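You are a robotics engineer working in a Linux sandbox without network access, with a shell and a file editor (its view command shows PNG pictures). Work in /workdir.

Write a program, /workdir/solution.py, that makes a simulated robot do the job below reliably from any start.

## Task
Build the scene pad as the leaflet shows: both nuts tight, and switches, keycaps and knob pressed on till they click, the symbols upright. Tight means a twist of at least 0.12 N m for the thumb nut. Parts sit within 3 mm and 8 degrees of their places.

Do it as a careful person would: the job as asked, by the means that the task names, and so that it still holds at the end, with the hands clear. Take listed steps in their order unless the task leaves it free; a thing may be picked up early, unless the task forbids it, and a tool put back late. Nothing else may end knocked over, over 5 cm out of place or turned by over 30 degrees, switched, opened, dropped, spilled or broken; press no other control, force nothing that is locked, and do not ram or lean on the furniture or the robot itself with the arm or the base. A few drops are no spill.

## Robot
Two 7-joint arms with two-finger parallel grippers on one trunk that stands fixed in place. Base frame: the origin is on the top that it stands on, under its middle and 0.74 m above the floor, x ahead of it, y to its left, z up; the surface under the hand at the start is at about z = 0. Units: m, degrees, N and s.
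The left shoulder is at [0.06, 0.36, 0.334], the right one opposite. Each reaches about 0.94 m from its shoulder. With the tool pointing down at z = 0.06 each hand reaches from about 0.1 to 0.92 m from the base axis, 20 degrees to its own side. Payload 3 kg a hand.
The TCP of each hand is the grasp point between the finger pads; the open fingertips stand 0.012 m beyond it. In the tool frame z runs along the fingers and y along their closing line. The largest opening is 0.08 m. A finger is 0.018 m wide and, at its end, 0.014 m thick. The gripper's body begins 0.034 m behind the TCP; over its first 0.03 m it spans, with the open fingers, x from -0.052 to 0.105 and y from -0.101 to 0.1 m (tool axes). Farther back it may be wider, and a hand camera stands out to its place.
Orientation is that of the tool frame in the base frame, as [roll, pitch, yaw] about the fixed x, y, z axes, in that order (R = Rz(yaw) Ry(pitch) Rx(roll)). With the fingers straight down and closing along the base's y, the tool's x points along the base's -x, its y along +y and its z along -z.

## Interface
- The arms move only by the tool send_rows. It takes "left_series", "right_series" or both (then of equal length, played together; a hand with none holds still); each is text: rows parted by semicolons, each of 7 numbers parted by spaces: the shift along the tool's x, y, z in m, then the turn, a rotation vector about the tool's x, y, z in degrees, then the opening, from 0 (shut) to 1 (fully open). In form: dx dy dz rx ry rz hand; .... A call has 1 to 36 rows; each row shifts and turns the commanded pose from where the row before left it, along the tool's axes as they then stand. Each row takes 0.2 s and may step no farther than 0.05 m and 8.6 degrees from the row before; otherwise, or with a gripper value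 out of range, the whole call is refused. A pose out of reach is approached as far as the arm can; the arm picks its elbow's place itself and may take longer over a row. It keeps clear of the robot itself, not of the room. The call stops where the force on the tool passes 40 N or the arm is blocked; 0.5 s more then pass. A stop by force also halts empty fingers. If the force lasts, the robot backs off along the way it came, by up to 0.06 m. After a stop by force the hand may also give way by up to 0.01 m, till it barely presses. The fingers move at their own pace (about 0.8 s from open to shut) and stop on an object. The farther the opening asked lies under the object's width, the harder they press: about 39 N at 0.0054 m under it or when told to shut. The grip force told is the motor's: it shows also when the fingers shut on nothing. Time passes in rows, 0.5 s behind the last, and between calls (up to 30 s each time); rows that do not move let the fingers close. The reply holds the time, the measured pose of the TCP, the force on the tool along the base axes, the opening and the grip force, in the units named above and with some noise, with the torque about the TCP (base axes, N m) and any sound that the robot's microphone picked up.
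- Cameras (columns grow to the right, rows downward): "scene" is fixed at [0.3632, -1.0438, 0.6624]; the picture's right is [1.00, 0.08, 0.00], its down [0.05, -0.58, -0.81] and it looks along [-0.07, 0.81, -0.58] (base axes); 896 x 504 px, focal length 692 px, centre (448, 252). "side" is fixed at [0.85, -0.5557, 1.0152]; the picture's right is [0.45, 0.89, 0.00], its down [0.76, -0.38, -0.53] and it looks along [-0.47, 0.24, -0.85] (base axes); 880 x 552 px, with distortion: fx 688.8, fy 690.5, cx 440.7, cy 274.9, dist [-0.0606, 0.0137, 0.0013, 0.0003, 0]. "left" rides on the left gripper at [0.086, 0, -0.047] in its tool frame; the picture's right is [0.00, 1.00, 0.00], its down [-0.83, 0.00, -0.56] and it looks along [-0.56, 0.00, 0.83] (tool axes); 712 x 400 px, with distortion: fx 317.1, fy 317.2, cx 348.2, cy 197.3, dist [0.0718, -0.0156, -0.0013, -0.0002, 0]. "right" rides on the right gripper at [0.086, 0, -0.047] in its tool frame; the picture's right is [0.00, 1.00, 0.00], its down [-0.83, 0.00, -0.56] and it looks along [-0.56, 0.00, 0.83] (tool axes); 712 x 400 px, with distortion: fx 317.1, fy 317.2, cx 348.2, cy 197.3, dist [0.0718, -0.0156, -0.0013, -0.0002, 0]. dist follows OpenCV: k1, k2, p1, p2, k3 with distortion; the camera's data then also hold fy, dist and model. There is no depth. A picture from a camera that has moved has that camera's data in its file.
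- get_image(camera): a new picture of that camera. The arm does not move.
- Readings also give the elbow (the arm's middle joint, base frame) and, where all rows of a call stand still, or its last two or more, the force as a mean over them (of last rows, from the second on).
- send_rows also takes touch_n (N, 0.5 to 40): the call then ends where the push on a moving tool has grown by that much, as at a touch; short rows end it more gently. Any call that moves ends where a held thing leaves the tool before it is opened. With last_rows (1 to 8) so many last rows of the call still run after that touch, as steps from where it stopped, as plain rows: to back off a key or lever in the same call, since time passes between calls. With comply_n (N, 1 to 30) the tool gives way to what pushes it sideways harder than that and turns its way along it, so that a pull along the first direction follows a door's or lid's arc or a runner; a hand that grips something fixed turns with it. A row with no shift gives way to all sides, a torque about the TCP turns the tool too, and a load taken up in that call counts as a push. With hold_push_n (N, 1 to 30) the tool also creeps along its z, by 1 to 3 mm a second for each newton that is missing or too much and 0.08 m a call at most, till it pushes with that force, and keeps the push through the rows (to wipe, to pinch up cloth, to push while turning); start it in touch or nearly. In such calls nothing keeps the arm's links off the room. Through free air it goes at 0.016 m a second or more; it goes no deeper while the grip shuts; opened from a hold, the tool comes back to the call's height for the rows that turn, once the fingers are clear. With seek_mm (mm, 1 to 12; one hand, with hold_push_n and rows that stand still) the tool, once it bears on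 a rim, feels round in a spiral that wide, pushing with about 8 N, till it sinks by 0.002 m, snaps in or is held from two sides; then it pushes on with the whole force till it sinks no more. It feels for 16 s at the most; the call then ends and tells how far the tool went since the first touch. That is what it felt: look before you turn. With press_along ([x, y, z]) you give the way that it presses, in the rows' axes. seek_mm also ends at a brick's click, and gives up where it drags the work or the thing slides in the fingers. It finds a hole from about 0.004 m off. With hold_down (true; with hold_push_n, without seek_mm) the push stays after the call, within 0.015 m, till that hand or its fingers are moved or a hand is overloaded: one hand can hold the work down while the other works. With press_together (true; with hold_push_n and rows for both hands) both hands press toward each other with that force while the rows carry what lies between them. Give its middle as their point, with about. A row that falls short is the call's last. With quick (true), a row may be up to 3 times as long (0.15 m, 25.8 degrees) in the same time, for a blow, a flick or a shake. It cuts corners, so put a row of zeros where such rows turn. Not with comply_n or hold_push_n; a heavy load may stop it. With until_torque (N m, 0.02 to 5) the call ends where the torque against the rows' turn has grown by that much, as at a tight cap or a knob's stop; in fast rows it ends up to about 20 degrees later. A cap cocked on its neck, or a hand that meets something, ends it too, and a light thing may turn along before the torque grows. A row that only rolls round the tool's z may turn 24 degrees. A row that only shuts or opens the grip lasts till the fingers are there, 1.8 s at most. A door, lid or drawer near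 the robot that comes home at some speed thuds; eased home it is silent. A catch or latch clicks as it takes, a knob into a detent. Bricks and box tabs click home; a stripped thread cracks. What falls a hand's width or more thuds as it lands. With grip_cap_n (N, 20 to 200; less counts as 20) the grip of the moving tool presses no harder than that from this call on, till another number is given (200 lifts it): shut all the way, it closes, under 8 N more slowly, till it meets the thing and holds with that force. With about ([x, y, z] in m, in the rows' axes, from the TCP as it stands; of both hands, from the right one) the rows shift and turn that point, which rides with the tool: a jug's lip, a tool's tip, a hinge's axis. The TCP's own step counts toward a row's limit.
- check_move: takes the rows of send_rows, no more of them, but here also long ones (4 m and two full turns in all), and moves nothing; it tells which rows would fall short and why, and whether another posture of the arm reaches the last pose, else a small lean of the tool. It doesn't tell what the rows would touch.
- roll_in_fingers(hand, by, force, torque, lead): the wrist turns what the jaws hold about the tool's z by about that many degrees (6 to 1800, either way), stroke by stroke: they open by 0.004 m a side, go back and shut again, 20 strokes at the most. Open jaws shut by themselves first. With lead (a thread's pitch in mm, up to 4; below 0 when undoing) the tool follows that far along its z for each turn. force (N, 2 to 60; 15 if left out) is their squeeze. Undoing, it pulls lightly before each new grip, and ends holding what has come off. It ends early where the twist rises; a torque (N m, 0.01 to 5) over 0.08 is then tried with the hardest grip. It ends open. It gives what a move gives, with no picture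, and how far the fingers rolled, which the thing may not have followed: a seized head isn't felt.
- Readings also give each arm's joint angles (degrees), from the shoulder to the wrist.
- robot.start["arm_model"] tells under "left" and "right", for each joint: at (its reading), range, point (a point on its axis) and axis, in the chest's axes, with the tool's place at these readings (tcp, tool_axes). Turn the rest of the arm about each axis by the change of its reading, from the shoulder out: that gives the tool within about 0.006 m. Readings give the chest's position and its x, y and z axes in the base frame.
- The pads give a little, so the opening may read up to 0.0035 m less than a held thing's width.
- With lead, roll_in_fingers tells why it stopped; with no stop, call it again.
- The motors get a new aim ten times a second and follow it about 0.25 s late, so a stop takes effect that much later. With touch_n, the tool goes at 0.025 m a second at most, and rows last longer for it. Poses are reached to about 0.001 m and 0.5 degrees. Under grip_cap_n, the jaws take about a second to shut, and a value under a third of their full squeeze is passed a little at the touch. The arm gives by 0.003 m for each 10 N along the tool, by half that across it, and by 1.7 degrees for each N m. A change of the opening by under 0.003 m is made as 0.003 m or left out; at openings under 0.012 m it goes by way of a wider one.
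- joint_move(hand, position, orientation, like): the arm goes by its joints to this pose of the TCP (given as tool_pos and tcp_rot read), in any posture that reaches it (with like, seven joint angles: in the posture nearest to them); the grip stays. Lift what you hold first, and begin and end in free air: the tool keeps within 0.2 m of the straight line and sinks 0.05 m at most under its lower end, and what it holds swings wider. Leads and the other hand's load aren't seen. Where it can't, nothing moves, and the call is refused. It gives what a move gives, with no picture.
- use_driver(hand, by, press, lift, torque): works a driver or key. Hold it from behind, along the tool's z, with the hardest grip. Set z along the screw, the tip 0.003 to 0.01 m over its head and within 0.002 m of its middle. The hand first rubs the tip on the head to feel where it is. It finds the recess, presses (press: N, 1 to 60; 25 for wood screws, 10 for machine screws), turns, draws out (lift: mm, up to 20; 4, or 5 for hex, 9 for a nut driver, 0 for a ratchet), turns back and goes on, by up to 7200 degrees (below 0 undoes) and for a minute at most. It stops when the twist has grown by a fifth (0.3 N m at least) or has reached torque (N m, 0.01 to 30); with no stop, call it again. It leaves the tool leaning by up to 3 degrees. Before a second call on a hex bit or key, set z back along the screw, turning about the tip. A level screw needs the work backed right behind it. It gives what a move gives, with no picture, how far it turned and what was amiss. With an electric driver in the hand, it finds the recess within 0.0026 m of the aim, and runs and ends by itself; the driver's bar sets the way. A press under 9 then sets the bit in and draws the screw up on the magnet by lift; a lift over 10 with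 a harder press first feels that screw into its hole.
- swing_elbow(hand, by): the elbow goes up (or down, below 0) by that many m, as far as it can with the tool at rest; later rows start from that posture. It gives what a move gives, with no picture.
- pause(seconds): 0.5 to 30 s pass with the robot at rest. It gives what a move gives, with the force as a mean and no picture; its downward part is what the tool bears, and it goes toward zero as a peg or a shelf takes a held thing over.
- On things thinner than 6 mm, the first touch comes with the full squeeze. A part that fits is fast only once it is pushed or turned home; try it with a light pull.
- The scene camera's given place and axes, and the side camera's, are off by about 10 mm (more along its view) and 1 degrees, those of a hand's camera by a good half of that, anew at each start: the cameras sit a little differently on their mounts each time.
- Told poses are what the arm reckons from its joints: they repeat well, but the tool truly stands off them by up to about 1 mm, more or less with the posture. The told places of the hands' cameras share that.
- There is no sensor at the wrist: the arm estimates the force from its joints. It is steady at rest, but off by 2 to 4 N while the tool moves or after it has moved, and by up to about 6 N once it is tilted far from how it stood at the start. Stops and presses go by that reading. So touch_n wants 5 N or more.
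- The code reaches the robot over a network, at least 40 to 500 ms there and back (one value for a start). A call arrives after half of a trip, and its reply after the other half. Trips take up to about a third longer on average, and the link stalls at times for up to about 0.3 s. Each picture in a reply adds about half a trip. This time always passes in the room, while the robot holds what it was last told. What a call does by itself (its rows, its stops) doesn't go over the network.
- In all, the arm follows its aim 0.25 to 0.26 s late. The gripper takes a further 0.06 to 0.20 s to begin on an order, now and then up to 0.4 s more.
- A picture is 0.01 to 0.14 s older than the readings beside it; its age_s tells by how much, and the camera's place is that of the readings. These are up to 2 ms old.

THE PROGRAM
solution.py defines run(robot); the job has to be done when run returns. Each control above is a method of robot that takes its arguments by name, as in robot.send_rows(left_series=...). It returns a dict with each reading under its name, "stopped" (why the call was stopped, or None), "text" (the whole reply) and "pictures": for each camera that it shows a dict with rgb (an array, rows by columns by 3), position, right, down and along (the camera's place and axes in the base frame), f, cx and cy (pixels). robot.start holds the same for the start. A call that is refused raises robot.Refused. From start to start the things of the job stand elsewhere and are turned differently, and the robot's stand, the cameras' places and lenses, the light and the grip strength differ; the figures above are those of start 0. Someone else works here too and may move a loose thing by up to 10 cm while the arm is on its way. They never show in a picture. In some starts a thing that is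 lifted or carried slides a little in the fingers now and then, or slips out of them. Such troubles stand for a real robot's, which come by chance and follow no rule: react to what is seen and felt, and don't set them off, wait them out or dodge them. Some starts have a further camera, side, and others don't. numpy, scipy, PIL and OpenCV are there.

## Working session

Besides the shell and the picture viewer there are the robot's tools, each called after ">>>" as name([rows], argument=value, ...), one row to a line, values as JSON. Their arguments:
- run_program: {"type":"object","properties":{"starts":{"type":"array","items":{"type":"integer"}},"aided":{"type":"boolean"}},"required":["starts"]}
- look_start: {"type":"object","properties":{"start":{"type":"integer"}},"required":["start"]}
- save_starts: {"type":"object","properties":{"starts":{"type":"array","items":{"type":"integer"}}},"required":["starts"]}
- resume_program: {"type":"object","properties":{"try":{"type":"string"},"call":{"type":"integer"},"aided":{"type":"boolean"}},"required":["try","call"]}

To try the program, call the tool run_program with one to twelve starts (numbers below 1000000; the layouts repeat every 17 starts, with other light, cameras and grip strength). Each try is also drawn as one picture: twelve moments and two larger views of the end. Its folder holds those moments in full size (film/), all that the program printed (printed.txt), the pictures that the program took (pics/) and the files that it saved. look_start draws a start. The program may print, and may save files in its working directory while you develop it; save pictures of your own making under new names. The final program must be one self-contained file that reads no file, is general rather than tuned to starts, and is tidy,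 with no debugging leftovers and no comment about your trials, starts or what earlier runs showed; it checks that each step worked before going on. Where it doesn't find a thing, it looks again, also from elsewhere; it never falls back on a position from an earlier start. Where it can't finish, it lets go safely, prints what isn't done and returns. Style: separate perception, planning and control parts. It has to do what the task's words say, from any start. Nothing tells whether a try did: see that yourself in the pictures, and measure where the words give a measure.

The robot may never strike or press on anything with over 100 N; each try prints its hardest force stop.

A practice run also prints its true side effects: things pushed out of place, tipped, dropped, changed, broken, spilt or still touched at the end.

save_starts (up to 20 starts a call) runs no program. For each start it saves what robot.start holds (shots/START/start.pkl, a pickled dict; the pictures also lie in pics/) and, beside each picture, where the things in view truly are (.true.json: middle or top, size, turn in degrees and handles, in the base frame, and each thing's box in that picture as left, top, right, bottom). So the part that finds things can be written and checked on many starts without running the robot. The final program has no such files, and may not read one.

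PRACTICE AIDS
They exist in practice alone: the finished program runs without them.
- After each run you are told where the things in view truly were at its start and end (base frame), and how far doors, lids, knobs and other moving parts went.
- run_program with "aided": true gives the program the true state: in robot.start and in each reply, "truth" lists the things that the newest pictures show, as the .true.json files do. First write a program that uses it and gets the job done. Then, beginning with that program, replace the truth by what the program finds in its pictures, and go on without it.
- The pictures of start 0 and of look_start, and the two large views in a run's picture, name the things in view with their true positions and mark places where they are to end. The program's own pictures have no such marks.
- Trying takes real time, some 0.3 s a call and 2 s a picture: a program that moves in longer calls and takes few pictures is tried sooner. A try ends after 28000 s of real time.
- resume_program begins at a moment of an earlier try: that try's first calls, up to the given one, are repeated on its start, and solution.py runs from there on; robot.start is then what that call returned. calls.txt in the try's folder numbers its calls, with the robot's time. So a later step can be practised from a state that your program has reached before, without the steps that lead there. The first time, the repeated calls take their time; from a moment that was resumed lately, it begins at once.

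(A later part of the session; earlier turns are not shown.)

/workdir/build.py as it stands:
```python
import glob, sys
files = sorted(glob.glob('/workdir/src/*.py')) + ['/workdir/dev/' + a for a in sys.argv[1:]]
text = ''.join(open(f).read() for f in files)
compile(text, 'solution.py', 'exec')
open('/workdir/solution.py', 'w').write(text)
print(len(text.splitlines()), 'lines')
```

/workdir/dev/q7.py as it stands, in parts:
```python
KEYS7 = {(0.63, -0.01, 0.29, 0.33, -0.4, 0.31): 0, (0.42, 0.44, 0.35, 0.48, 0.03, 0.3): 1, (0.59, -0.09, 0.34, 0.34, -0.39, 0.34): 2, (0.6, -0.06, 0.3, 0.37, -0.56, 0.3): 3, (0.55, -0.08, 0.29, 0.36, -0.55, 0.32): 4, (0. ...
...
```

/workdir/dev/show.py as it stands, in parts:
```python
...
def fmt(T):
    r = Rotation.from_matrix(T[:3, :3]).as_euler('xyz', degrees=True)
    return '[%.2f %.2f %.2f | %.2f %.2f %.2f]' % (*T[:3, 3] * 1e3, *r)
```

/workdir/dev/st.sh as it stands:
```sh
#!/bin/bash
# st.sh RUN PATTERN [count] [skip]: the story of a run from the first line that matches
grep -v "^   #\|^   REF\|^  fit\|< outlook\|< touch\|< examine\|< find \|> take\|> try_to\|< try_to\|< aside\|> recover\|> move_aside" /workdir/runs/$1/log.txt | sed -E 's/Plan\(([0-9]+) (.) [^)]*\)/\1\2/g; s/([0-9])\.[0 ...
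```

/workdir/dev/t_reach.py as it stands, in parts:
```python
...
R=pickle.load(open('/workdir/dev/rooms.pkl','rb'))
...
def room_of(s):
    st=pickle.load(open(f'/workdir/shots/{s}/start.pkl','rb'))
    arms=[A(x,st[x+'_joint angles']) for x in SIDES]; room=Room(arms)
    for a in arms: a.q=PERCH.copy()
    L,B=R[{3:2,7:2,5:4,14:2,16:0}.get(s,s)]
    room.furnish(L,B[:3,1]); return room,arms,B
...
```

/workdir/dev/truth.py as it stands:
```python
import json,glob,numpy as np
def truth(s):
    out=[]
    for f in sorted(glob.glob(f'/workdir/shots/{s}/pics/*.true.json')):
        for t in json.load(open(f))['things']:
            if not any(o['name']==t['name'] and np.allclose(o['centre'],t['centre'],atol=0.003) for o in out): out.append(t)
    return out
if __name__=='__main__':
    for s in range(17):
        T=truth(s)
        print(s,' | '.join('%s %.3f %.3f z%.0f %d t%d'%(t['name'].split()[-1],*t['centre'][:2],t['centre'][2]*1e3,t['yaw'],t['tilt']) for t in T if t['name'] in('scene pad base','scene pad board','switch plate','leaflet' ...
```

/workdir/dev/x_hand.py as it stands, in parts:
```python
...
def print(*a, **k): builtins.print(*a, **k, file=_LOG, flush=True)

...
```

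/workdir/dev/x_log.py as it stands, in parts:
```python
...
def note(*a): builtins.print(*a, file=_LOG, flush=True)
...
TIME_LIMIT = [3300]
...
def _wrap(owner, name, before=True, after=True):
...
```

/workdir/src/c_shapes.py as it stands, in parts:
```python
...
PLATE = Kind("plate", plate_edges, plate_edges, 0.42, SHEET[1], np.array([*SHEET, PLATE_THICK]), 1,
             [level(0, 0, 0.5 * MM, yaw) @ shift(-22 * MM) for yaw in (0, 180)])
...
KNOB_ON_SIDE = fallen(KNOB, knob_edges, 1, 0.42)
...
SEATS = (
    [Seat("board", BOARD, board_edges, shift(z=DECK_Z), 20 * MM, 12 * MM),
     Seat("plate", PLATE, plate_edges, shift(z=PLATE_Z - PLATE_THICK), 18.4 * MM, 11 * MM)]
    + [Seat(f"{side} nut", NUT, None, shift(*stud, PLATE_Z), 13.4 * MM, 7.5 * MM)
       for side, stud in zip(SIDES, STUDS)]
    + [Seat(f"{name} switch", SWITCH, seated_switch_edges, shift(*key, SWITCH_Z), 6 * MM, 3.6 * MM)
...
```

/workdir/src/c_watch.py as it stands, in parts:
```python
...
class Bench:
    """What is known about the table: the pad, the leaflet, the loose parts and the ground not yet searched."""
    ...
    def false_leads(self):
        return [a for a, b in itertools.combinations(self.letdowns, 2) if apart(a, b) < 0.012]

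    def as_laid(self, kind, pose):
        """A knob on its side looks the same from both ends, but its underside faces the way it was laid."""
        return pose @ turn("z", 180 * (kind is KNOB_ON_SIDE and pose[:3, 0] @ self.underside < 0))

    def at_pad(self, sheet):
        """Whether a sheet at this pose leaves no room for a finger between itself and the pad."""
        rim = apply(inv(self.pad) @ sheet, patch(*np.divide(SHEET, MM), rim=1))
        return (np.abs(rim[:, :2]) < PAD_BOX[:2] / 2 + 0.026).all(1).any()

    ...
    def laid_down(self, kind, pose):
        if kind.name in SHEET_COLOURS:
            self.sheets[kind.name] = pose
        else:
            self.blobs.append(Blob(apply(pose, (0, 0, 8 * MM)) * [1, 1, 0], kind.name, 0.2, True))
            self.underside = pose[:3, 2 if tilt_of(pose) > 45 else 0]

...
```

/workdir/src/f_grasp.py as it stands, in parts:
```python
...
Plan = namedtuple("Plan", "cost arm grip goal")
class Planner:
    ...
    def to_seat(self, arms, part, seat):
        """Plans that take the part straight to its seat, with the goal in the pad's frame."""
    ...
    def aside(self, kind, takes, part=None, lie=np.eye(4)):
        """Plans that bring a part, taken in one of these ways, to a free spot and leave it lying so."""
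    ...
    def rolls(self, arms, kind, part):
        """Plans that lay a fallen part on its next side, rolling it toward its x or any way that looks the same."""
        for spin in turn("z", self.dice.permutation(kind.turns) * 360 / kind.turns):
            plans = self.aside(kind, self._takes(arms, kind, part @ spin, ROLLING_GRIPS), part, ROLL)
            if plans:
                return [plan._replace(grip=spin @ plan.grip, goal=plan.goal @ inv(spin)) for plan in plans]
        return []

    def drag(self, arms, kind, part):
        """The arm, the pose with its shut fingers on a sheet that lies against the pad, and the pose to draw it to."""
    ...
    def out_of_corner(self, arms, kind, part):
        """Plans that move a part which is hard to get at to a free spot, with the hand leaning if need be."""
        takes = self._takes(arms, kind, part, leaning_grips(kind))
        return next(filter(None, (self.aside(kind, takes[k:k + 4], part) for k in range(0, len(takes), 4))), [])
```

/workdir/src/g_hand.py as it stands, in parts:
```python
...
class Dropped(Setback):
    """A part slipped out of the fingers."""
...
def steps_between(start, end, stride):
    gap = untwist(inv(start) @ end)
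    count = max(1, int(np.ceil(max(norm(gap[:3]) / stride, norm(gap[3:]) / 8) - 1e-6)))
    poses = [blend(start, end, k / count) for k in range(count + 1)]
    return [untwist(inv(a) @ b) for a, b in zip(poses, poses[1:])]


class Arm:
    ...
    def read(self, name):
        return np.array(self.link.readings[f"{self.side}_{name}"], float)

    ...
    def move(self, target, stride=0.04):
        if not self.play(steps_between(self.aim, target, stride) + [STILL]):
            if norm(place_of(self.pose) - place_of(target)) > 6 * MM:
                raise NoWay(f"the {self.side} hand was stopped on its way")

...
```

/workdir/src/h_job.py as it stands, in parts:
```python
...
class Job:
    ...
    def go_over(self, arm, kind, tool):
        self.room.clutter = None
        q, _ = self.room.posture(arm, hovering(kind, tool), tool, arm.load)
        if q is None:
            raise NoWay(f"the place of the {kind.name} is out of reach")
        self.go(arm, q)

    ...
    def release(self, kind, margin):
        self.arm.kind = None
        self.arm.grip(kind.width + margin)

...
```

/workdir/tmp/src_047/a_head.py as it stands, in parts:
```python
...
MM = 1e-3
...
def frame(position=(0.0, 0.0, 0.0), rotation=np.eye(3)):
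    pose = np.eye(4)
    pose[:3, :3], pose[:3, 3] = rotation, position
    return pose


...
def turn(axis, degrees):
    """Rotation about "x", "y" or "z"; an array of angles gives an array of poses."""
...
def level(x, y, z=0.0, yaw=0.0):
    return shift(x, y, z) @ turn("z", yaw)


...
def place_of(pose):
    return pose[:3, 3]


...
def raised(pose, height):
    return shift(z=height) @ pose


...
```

View /workdir/tmp/v.png

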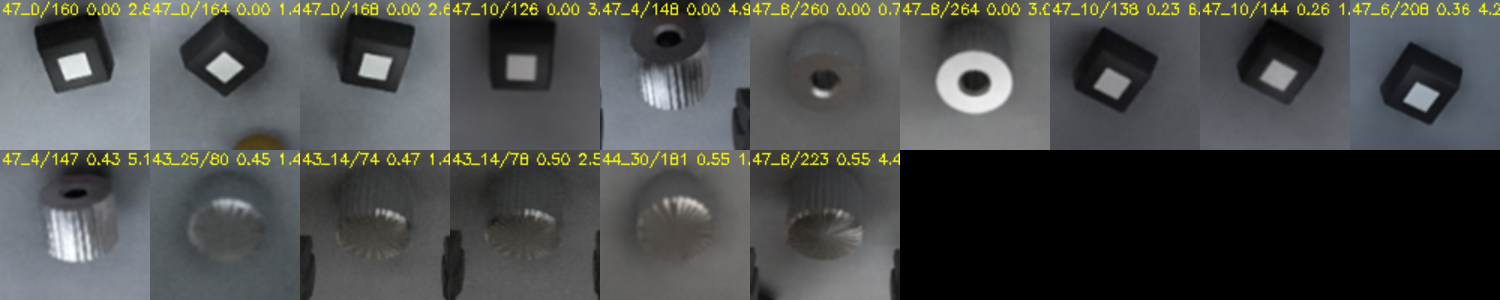

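```bash
cd /workdir && cat runs/047_start6/printed.txt | cut -c1-100 | head -24; grep -B14 -A6 "SETBACK.*place of the play" runs/047_start6/log.txt | grep -v "^  fit" | cut -c1-200
```

```text
ok board 189
ok plate 264
Setback: the switch isn't where it was.
SABOTAGE record switch random t 436
Setback: the switch slipped out of the fingers.
ok record switch 540
SABOTAGE play switch low t 630
Setback: the switch slipped out of the fingers.
ok play switch 806
SABOTAGE record cap random t 894
Setback: the record slipped out of the fingers.
Trying another way, as the left arm found no way.
Setback: the record slipped out of the fingers.
ok record cap 1069
Setback: the play slipped out of the fingers.
Setback: the place of the play is out of reach.
Setback: the play slipped out of the fingers.
ok play cap 1516
SABOTAGE knob table t 1547
Setback: the knob slipped out of the fingers.
Trying another way, as the fingers missed the knob.
Trying another way, as the fingers missed the knob.
Trying another way, as the fingers missed the knob.
Setback: the knob isn't where it was.
   #792 1340.8 l 2 rows  [400.7, -211.3, 32.9] [-179.9, -0.1, -104.9] q [92, 54, -37, 96, 43, 45, 110]  F [-1.4, -2.1, -0.3] Mz -0.11 gap 30.2 
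   #793 1342.4 l 5 rows  [399.7, -209.9, 29.6] [-179.9, -0.1, -105.4] q [91, 54, -36, 96, 43, 45, 109]  F [0.1, -1.0, -1.1] Mz -0.09 gap 30.2 
   #794 1346.8 l 19 rows {'touch_n': 5} [399.9, -209.8, 12.5] [-180.0, 0.0, -105.4] q [90, 56, -35, 95, 43, 44, 109]  F [0.6, -1.2, -0.6] Mz -0.03 gap 30.2 stopped in row 19 (left hand): the force on 
   #795 1348.1 l 4 rows {'touch_n': 5} [400.0, -210.0, 12.6] [-180.0, 0.0, -105.4] q [90, 56, -35, 95, 43, 43, 109]  F [0.5, -1.7, -0.7] Mz -0.04 gap 30.2 stopped in row 3 (left hand): the force on th
< touch True 0.0s
   #796 1349.1 l 2 rows  [399.9, -210.3, 13.6] [-179.9, -0.1, -105.4] q [90, 56, -35, 95, 43, 43, 109]  F [0.8, -2.7, -0.7] Mz -0.08 gap 30.2 
   #797 1350.1 l 1 rows {'grip_cap_n': 40} [400.0, -210.3, 13.5] [-179.9, -0.1, -105.4] q [90, 56, -35, 95, 43, 43, 109]  F [0.7, -2.7, -0.6] Mz -0.06 gap 17.0 
   #798 1351.8 l 5 rows  [399.9, -210.0, 25.2] [-179.9, -0.1, -105.4] q [91, 54, -36, 96, 43, 44, 109]  F [-0.3, -2.1, -1.6] Mz -0.17 gap 17.0 
   #799 1353.6 l 5 rows  [399.9, -209.9, 84.9] [-179.9, -0.1, -105.4] q [93, 48, -39, 98, 39, 48, 111]  F [-2.2, -2.2, -1.9] Mz 0.03 gap 17.0 
   #800 picture 148
< try_to_take True 0.3s
! SETBACK in mount the place of the play is out of reach
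> recover () 
> put_aside () 
< aside (Plan(13 l [0.94 0.65 13.26 | -179.90 0.11 -0.20]), Plan(14 l [0.94 0.65 13.26 | -179.90 0.11 -0.20]), Plan(19 l [0.94 0.65 13.26 | -179.90 0.11 -0.20]) ..4) 0.1s
> set_down ([318.52 -108.95 0.00 | 0.00 0.00 179.69]) 
   #801 1356.4 l 11 rows  [330.6, -126.8, 84.7] [-179.7, 0.0, -167.7] q [93, 29, -31, 124, 28, 33, 54]  F [-2.7, -2.3, 0.3] Mz -0.02 gap 0.0 heard: thud / stopped in row 9 (left hand): the held thing 
   #802 1357.7 r pause {'seconds': 0.6} [206.4, -202.9, 744.0] [180.0, -22.2, -132.9] q [46, -20, 0, 70, 0, 152, 0]  F [-1.1, -2.0, -1.7] Mz 0.08 gap 30.2 
```

```bash
cd /workdir && bash dev/st.sh 047_start6 "mount (play cap" 75 | grep -v "clear_pad\|find_stray\|> find \|> mount" | cut -c1-72 | paste - - | cut -c1-150; grep "camera (\|LEAFLET" runs/047_start6/log.txt | tail -2 | cut -c1-160; grep "fit track_pad" runs/047_start6/log.txt | tail -1 | cut -c1-150
```

```text
> portray_pad () 	> examine (play, [160 -588 0 | 0]) 
  d play 117 [158 -587 -0 | -100] 0.89/79	< to_seat (208r, 217r)
< out_of_corner (82r, 82r, 84r ..16)	> set_down ([317 -108 0 | -90]) 
! SETBACK in set_down the play slipped out of the fingers	  STRAY 116 121 None
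< next_to_search [ 0.276 -0.088  0.   ]	< next_to_search [ 0.476 -0.089  0.   ]
> examine (play, [549 -87 0 | 0]) 	  d play 124 [554 -89 -0 | -154] 0.24/77
  d play/fallen0 124 [551 -84 -0 | -60] 0.39/56	  d play/fallen1 124 [553 -89 -0 | 26] 0.70/56
  d play 125 [551 -88 0 | 116] 0.00/69	  d play/fallen0 125 [552 -90 0 | -64] 0.66/58
  d play/fallen1 125 [551 -88 0 | 26] 1.00/48	< rolls ()
< out_of_corner (92l, 94l, 98l ..4)	> set_down ([318 -108 0 | -90]) 
> examine (play, [317 -109 0 | 0]) 	  d play 130 [316 -107 -0 | 168] 0.16/77
  d play/fallen0 130 [319 -108 0 | 165] 0.36/56	  d play/fallen1 130 [317 -108 -0 | 78] 0.77/56
< rolls (39r, 46l, 56l ..4)	> set_down ([402 -117 7 | -83 0 -0]) 
> examine (play, [401 -109 0 | 0]) 	  d play 135 [405 -112 0 | 89] 0.29/77
  d play/fallen0 135 [402 -112 -0 | 90] 0.73/56	  d play/fallen1 135 [404 -113 -0 | 0] 0.25/56
< rolls ()	< out_of_corner (9r, 11r, 12r ..8)
> set_down ([318 -108 0 | 179]) 	> examine (play, [318 -108 0 | 0]) 
  d play 140 [322 -109 -0 | 88] 0.32/79	  d play/fallen0 140 [320 -108 0 | -179] 0.75/56
  d play/fallen1 140 [317 -103 0 | 0] 0.29/58	< rolls (56r)
> set_down ([402 -201 7 | -0 83 -90]) 	> examine (play, [401 -208 0 | 0]) 
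  d play 145 [401 -210 -0 | -104] 0.94/77	< to_seat (43l, 77l, 143r ..4)
! SETBACK in mount the place of the play is out of reach	> put_aside () 
> set_down ([318 -108 0 | 179]) 	! SETBACK in set_down the play slipped out of the fingers
  STRAY 116 149 None	> examine (play, [406 -250 0 | 0]) 
  d play 150 [404 -255 -0 | 86] 0.11/77	  d play/fallen0 150 [404 -252 -0 | -2] 0.73/56
  d play/fallen1 150 [403 -253 -0 | -2] 0.30/56	< rolls ()
< out_of_corner (7l, 11l, 15l ..8)	> set_down ([318 -108 0 | -90]) 
> examine (play, [318 -109 0 | 0]) 	  d play 155 [318 -121 -0 | -90] 0.35/77
  d play/fallen0 155 [318 -108 0 | -89] 0.71/56	  d play/fallen1 155 [318 -109 0 | -0] 0.41/58
  camera ([2.47 0.70 -18.11 | 0.55 0.07 -0.22], [275.40 -248.80 -0.21 | -0.11 0.10 -89.91])
  LEAFLET [515.00 -333.00 0.00 | 0.00 0.00 -84.00] from [517.50 -330.50 0.00 | 0.00 0.00 -83.00]
  fit track_pad built_edges  [173] [275.73 -249.72 0.68 | 0.14 -0.03 -90.17] 0.98/137 moved [0.02 0.14 -0.13 | 0.14 -0.03 -0.00]
```

```bash
cd /workdir && { head -1 dev/q7.py; cat <<'E'

TIME_LIMIT[0] = 2900
for _n in 'try_to_take move_aside make_room drag_off'.split(): _wrap(Job, _n)
_wrap(Planner, 'drag', False)
_insert5 = Job.insert
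TODO = {}
def _sabotage(self, seat, goal):
    if not TODO.get(seat.label): return _insert5(self, seat, goal)
    mode = TODO[seat.label].pop(0); arm = self.arm
    if seat.label == 'knob' and self.link.readings['time_s'] > 2450: return _insert5(self, seat, goal)
    tool = self.bench.pad @ goal @ inv(arm.held)
    if mode == 'table':
        plans = self.planner.aside(seat.kind, [Plan(0, arm, inv(arm.held), None)]); tool = plans[0].goal @ inv(arm.held)
        self.go_over(arm, seat.kind, tool); arm.move(arm.aim @ turn('y', 40), 0.02)
    elif mode == 'hover': self.go_over(arm, seat.kind, tool)
    else:
        tool = frame(self.bench.pad[:3, 1] * mode * MM) @ tool
        self.go_over(arm, seat.kind, tool); arm.move(raised(tool, 0.012), 0.02)
    kind = arm.kind; self.release(kind, 0.004)
    print('SABOTAGE', seat.label, mode, 't', round(self.link.readings['time_s'])); note('SABOTAGE', seat.label, mode)
    raise Dropped(kind, place_of(arm.pose))
Job.insert = _sabotage
_build8 = Job.build
def _build(self):
    r = self.link.readings; key = np.array([*r['left_tool_pos'], *r['right_tool_pos']])
    s = KEYS7[min(KEYS7, key=lambda k: norm(key - k))]; print('layout about', s)
    TODO['knob'] = ['hover' if s % 4 == 0 else 'table']
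    if s % 2: TODO['plate'] = [[-70, 58, -55, 68][s // 2 % 4]]
    _build8(self)
Job.build = _build
_mount8 = Job.mount
def _mount(self, seat):
    _mount8(self, seat)
    if seat.label in ('plate', 'minus switch', 'minus cap', 'knob'): print('ok', seat.label, round(self.link.readings['time_s']))
Job.mount = _mount
E
} > dev/q8.py && python build.py show.py x_log.py q8.py && cat > tmp/t10.py <<'E'
exec(open('/workdir/dev/t_reach.py').read().split("if __name__=='__main__':\n  for")[0])
for s in (5,7,9,1):
    room,arms,B=room_of(s); L=R[{3:2,7:2,5:4,14:2,16:0}.get(s,s)][0]
    bench=Bench(L,B); pl=Planner(room,bench,np.random.default_rng(0)); bench.mounted=[SEATS[0]]; bench.sheets={}
    for y in (-70,68):
        P=B@level(0,y*MM,0,3); bench.sheets['plate']=P
        a,st,en=pl.drag(arms,PLATE,P)
        print(s,y,bench.at_pad(P),len(pl.to_seat(arms,P,SEATS[1])),len(pl.out_of_corner(arms,PLATE,P)),a.side,fmt(inv(B)@st),fmt(inv(B)@en),bench.at_pad(en@inv(st)@P),len(pl.to_seat(arms,en@inv(st)@P,SEATS[1])), np.round(steps_between(np.eye(4),inv(st)@en,3*MM)[0]*1e3,2))
print(bench.as_laid(KNOB_ON_SIDE,np.eye(4))[0,0], bench.false_leads())
bench.underside=np.array([-1.,0,0]); print(bench.as_laid(KNOB_ON_SIDE,np.eye(4))[0,0], len(pl.rolls(arms,KNOB_ON_SIDE,B@level(0,-0.15))))
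E
python tmp/t10.py
```

```text
2640 lines
5 -70 True 0 0 left [0.73 -83.98 17.40 | -180.00 -0.00 93.00] [2.57 -118.93 17.40 | -180.00 -0.00 93.00] False 0 [-2.92 -0.    0.    0.    0.    0.  ]
5 68 True 0 0 left [-0.73 81.98 17.40 | 180.00 -0.00 -177.00] [-2.56 116.93 17.40 | 180.00 -0.00 -177.00] False 0 [-0.    2.92  0.    0.    0.    0.  ]
7 -70 True 0 0 left [0.73 -83.98 17.40 | 180.00 -0.00 -177.00] [2.56 -118.93 17.40 | 180.00 -0.00 -177.00] False 0 [ 0.   -2.92  0.    0.    0.    0.  ]
7 68 True 0 0 left [-0.73 81.98 17.40 | 180.00 -0.00 -177.00] [-2.56 116.93 17.40 | 180.00 -0.00 -177.00] False 0 [-0.    2.92  0.    0.    0.    0.  ]
9 -70 True 0 0 left [0.73 -83.98 17.40 | 180.00 -0.00 93.00] [2.56 -118.93 17.40 | 180.00 -0.00 93.00] False 0 [-2.92  0.    0.    0.    0.    0.  ]
9 68 True 0 0 left [-0.73 81.98 17.40 | 180.00 0.00 -177.00] [-2.57 116.93 17.40 | 180.00 0.00 -177.00] False 0 [0.   2.92 0.   0.   0.   0.  ]
1 -70 True 0 0 right [0.73 -83.98 17.40 | -180.00 -0.01 93.00] [2.57 -118.94 17.39 | -180.00 -0.01 93.00] False 0 [-2.92 -0.    0.    0.    0.    0.  ]
1 68 True 0 0 right [-0.73 81.98 17.40 | -179.99 0.00 3.00] [-2.56 116.93 17.41 | -179.99 0.00 3.00] False 0 [ 0.   -2.92  0.    0.    0.    0.  ]
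1.0 []
-1.0 0
```

```bash
cd /workdir && cat > tmp/t10.py <<'E'
exec(open('/workdir/dev/t_reach.py').read().split("if __name__=='__main__':\n  for")[0])
for s in (5,7,9,1):
    room,arms,B=room_of(s); L=R[{3:2,7:2,5:4,14:2,16:0}.get(s,s)][0]
    bench=Bench(L,B); pl=Planner(room,bench,np.random.default_rng(0)); bench.mounted=[SEATS[0]]; bench.sheets={}; bench.rest=level(2,2)
    for y in (-70,68):
        P=B@level(0,y*MM,0,3); bench.sheets['plate']=P; n=len(pl.to_seat(arms,P,SEATS[1]))
        a,st,en=pl.drag(arms,PLATE,P); Q=en@inv(st)@P; bench.laid_down(PLATE,Q)
        print(s,y,n,len(pl.to_seat(arms,Q,SEATS[1])),len(pl.out_of_corner(arms,PLATE,Q)),end=' | ')
    bench.sheets={}
    print([len(pl.rolls(arms,KNOB_ON_SIDE,B@level(0,-0.15,0,y))) for y in range(0,360,45)])
E
python tmp/t10.py
```

```text
5 -70 0 0 5 | 5 68 0 4 8 | [6, 0, 0, 0, 0, 0, 0, 6]
7 -70 0 4 8 | 7 68 0 4 8 | [1, 0, 0, 0, 0, 0, 4, 4]
9 -70 0 0 4 | 9 68 0 4 8 | [0, 0, 0, 0, 0, 4, 4, 4]
1 -70 0 0 6 | 1 68 0 2 8 | [0, 0, 0, 0, 0, 2, 2, 2]
```

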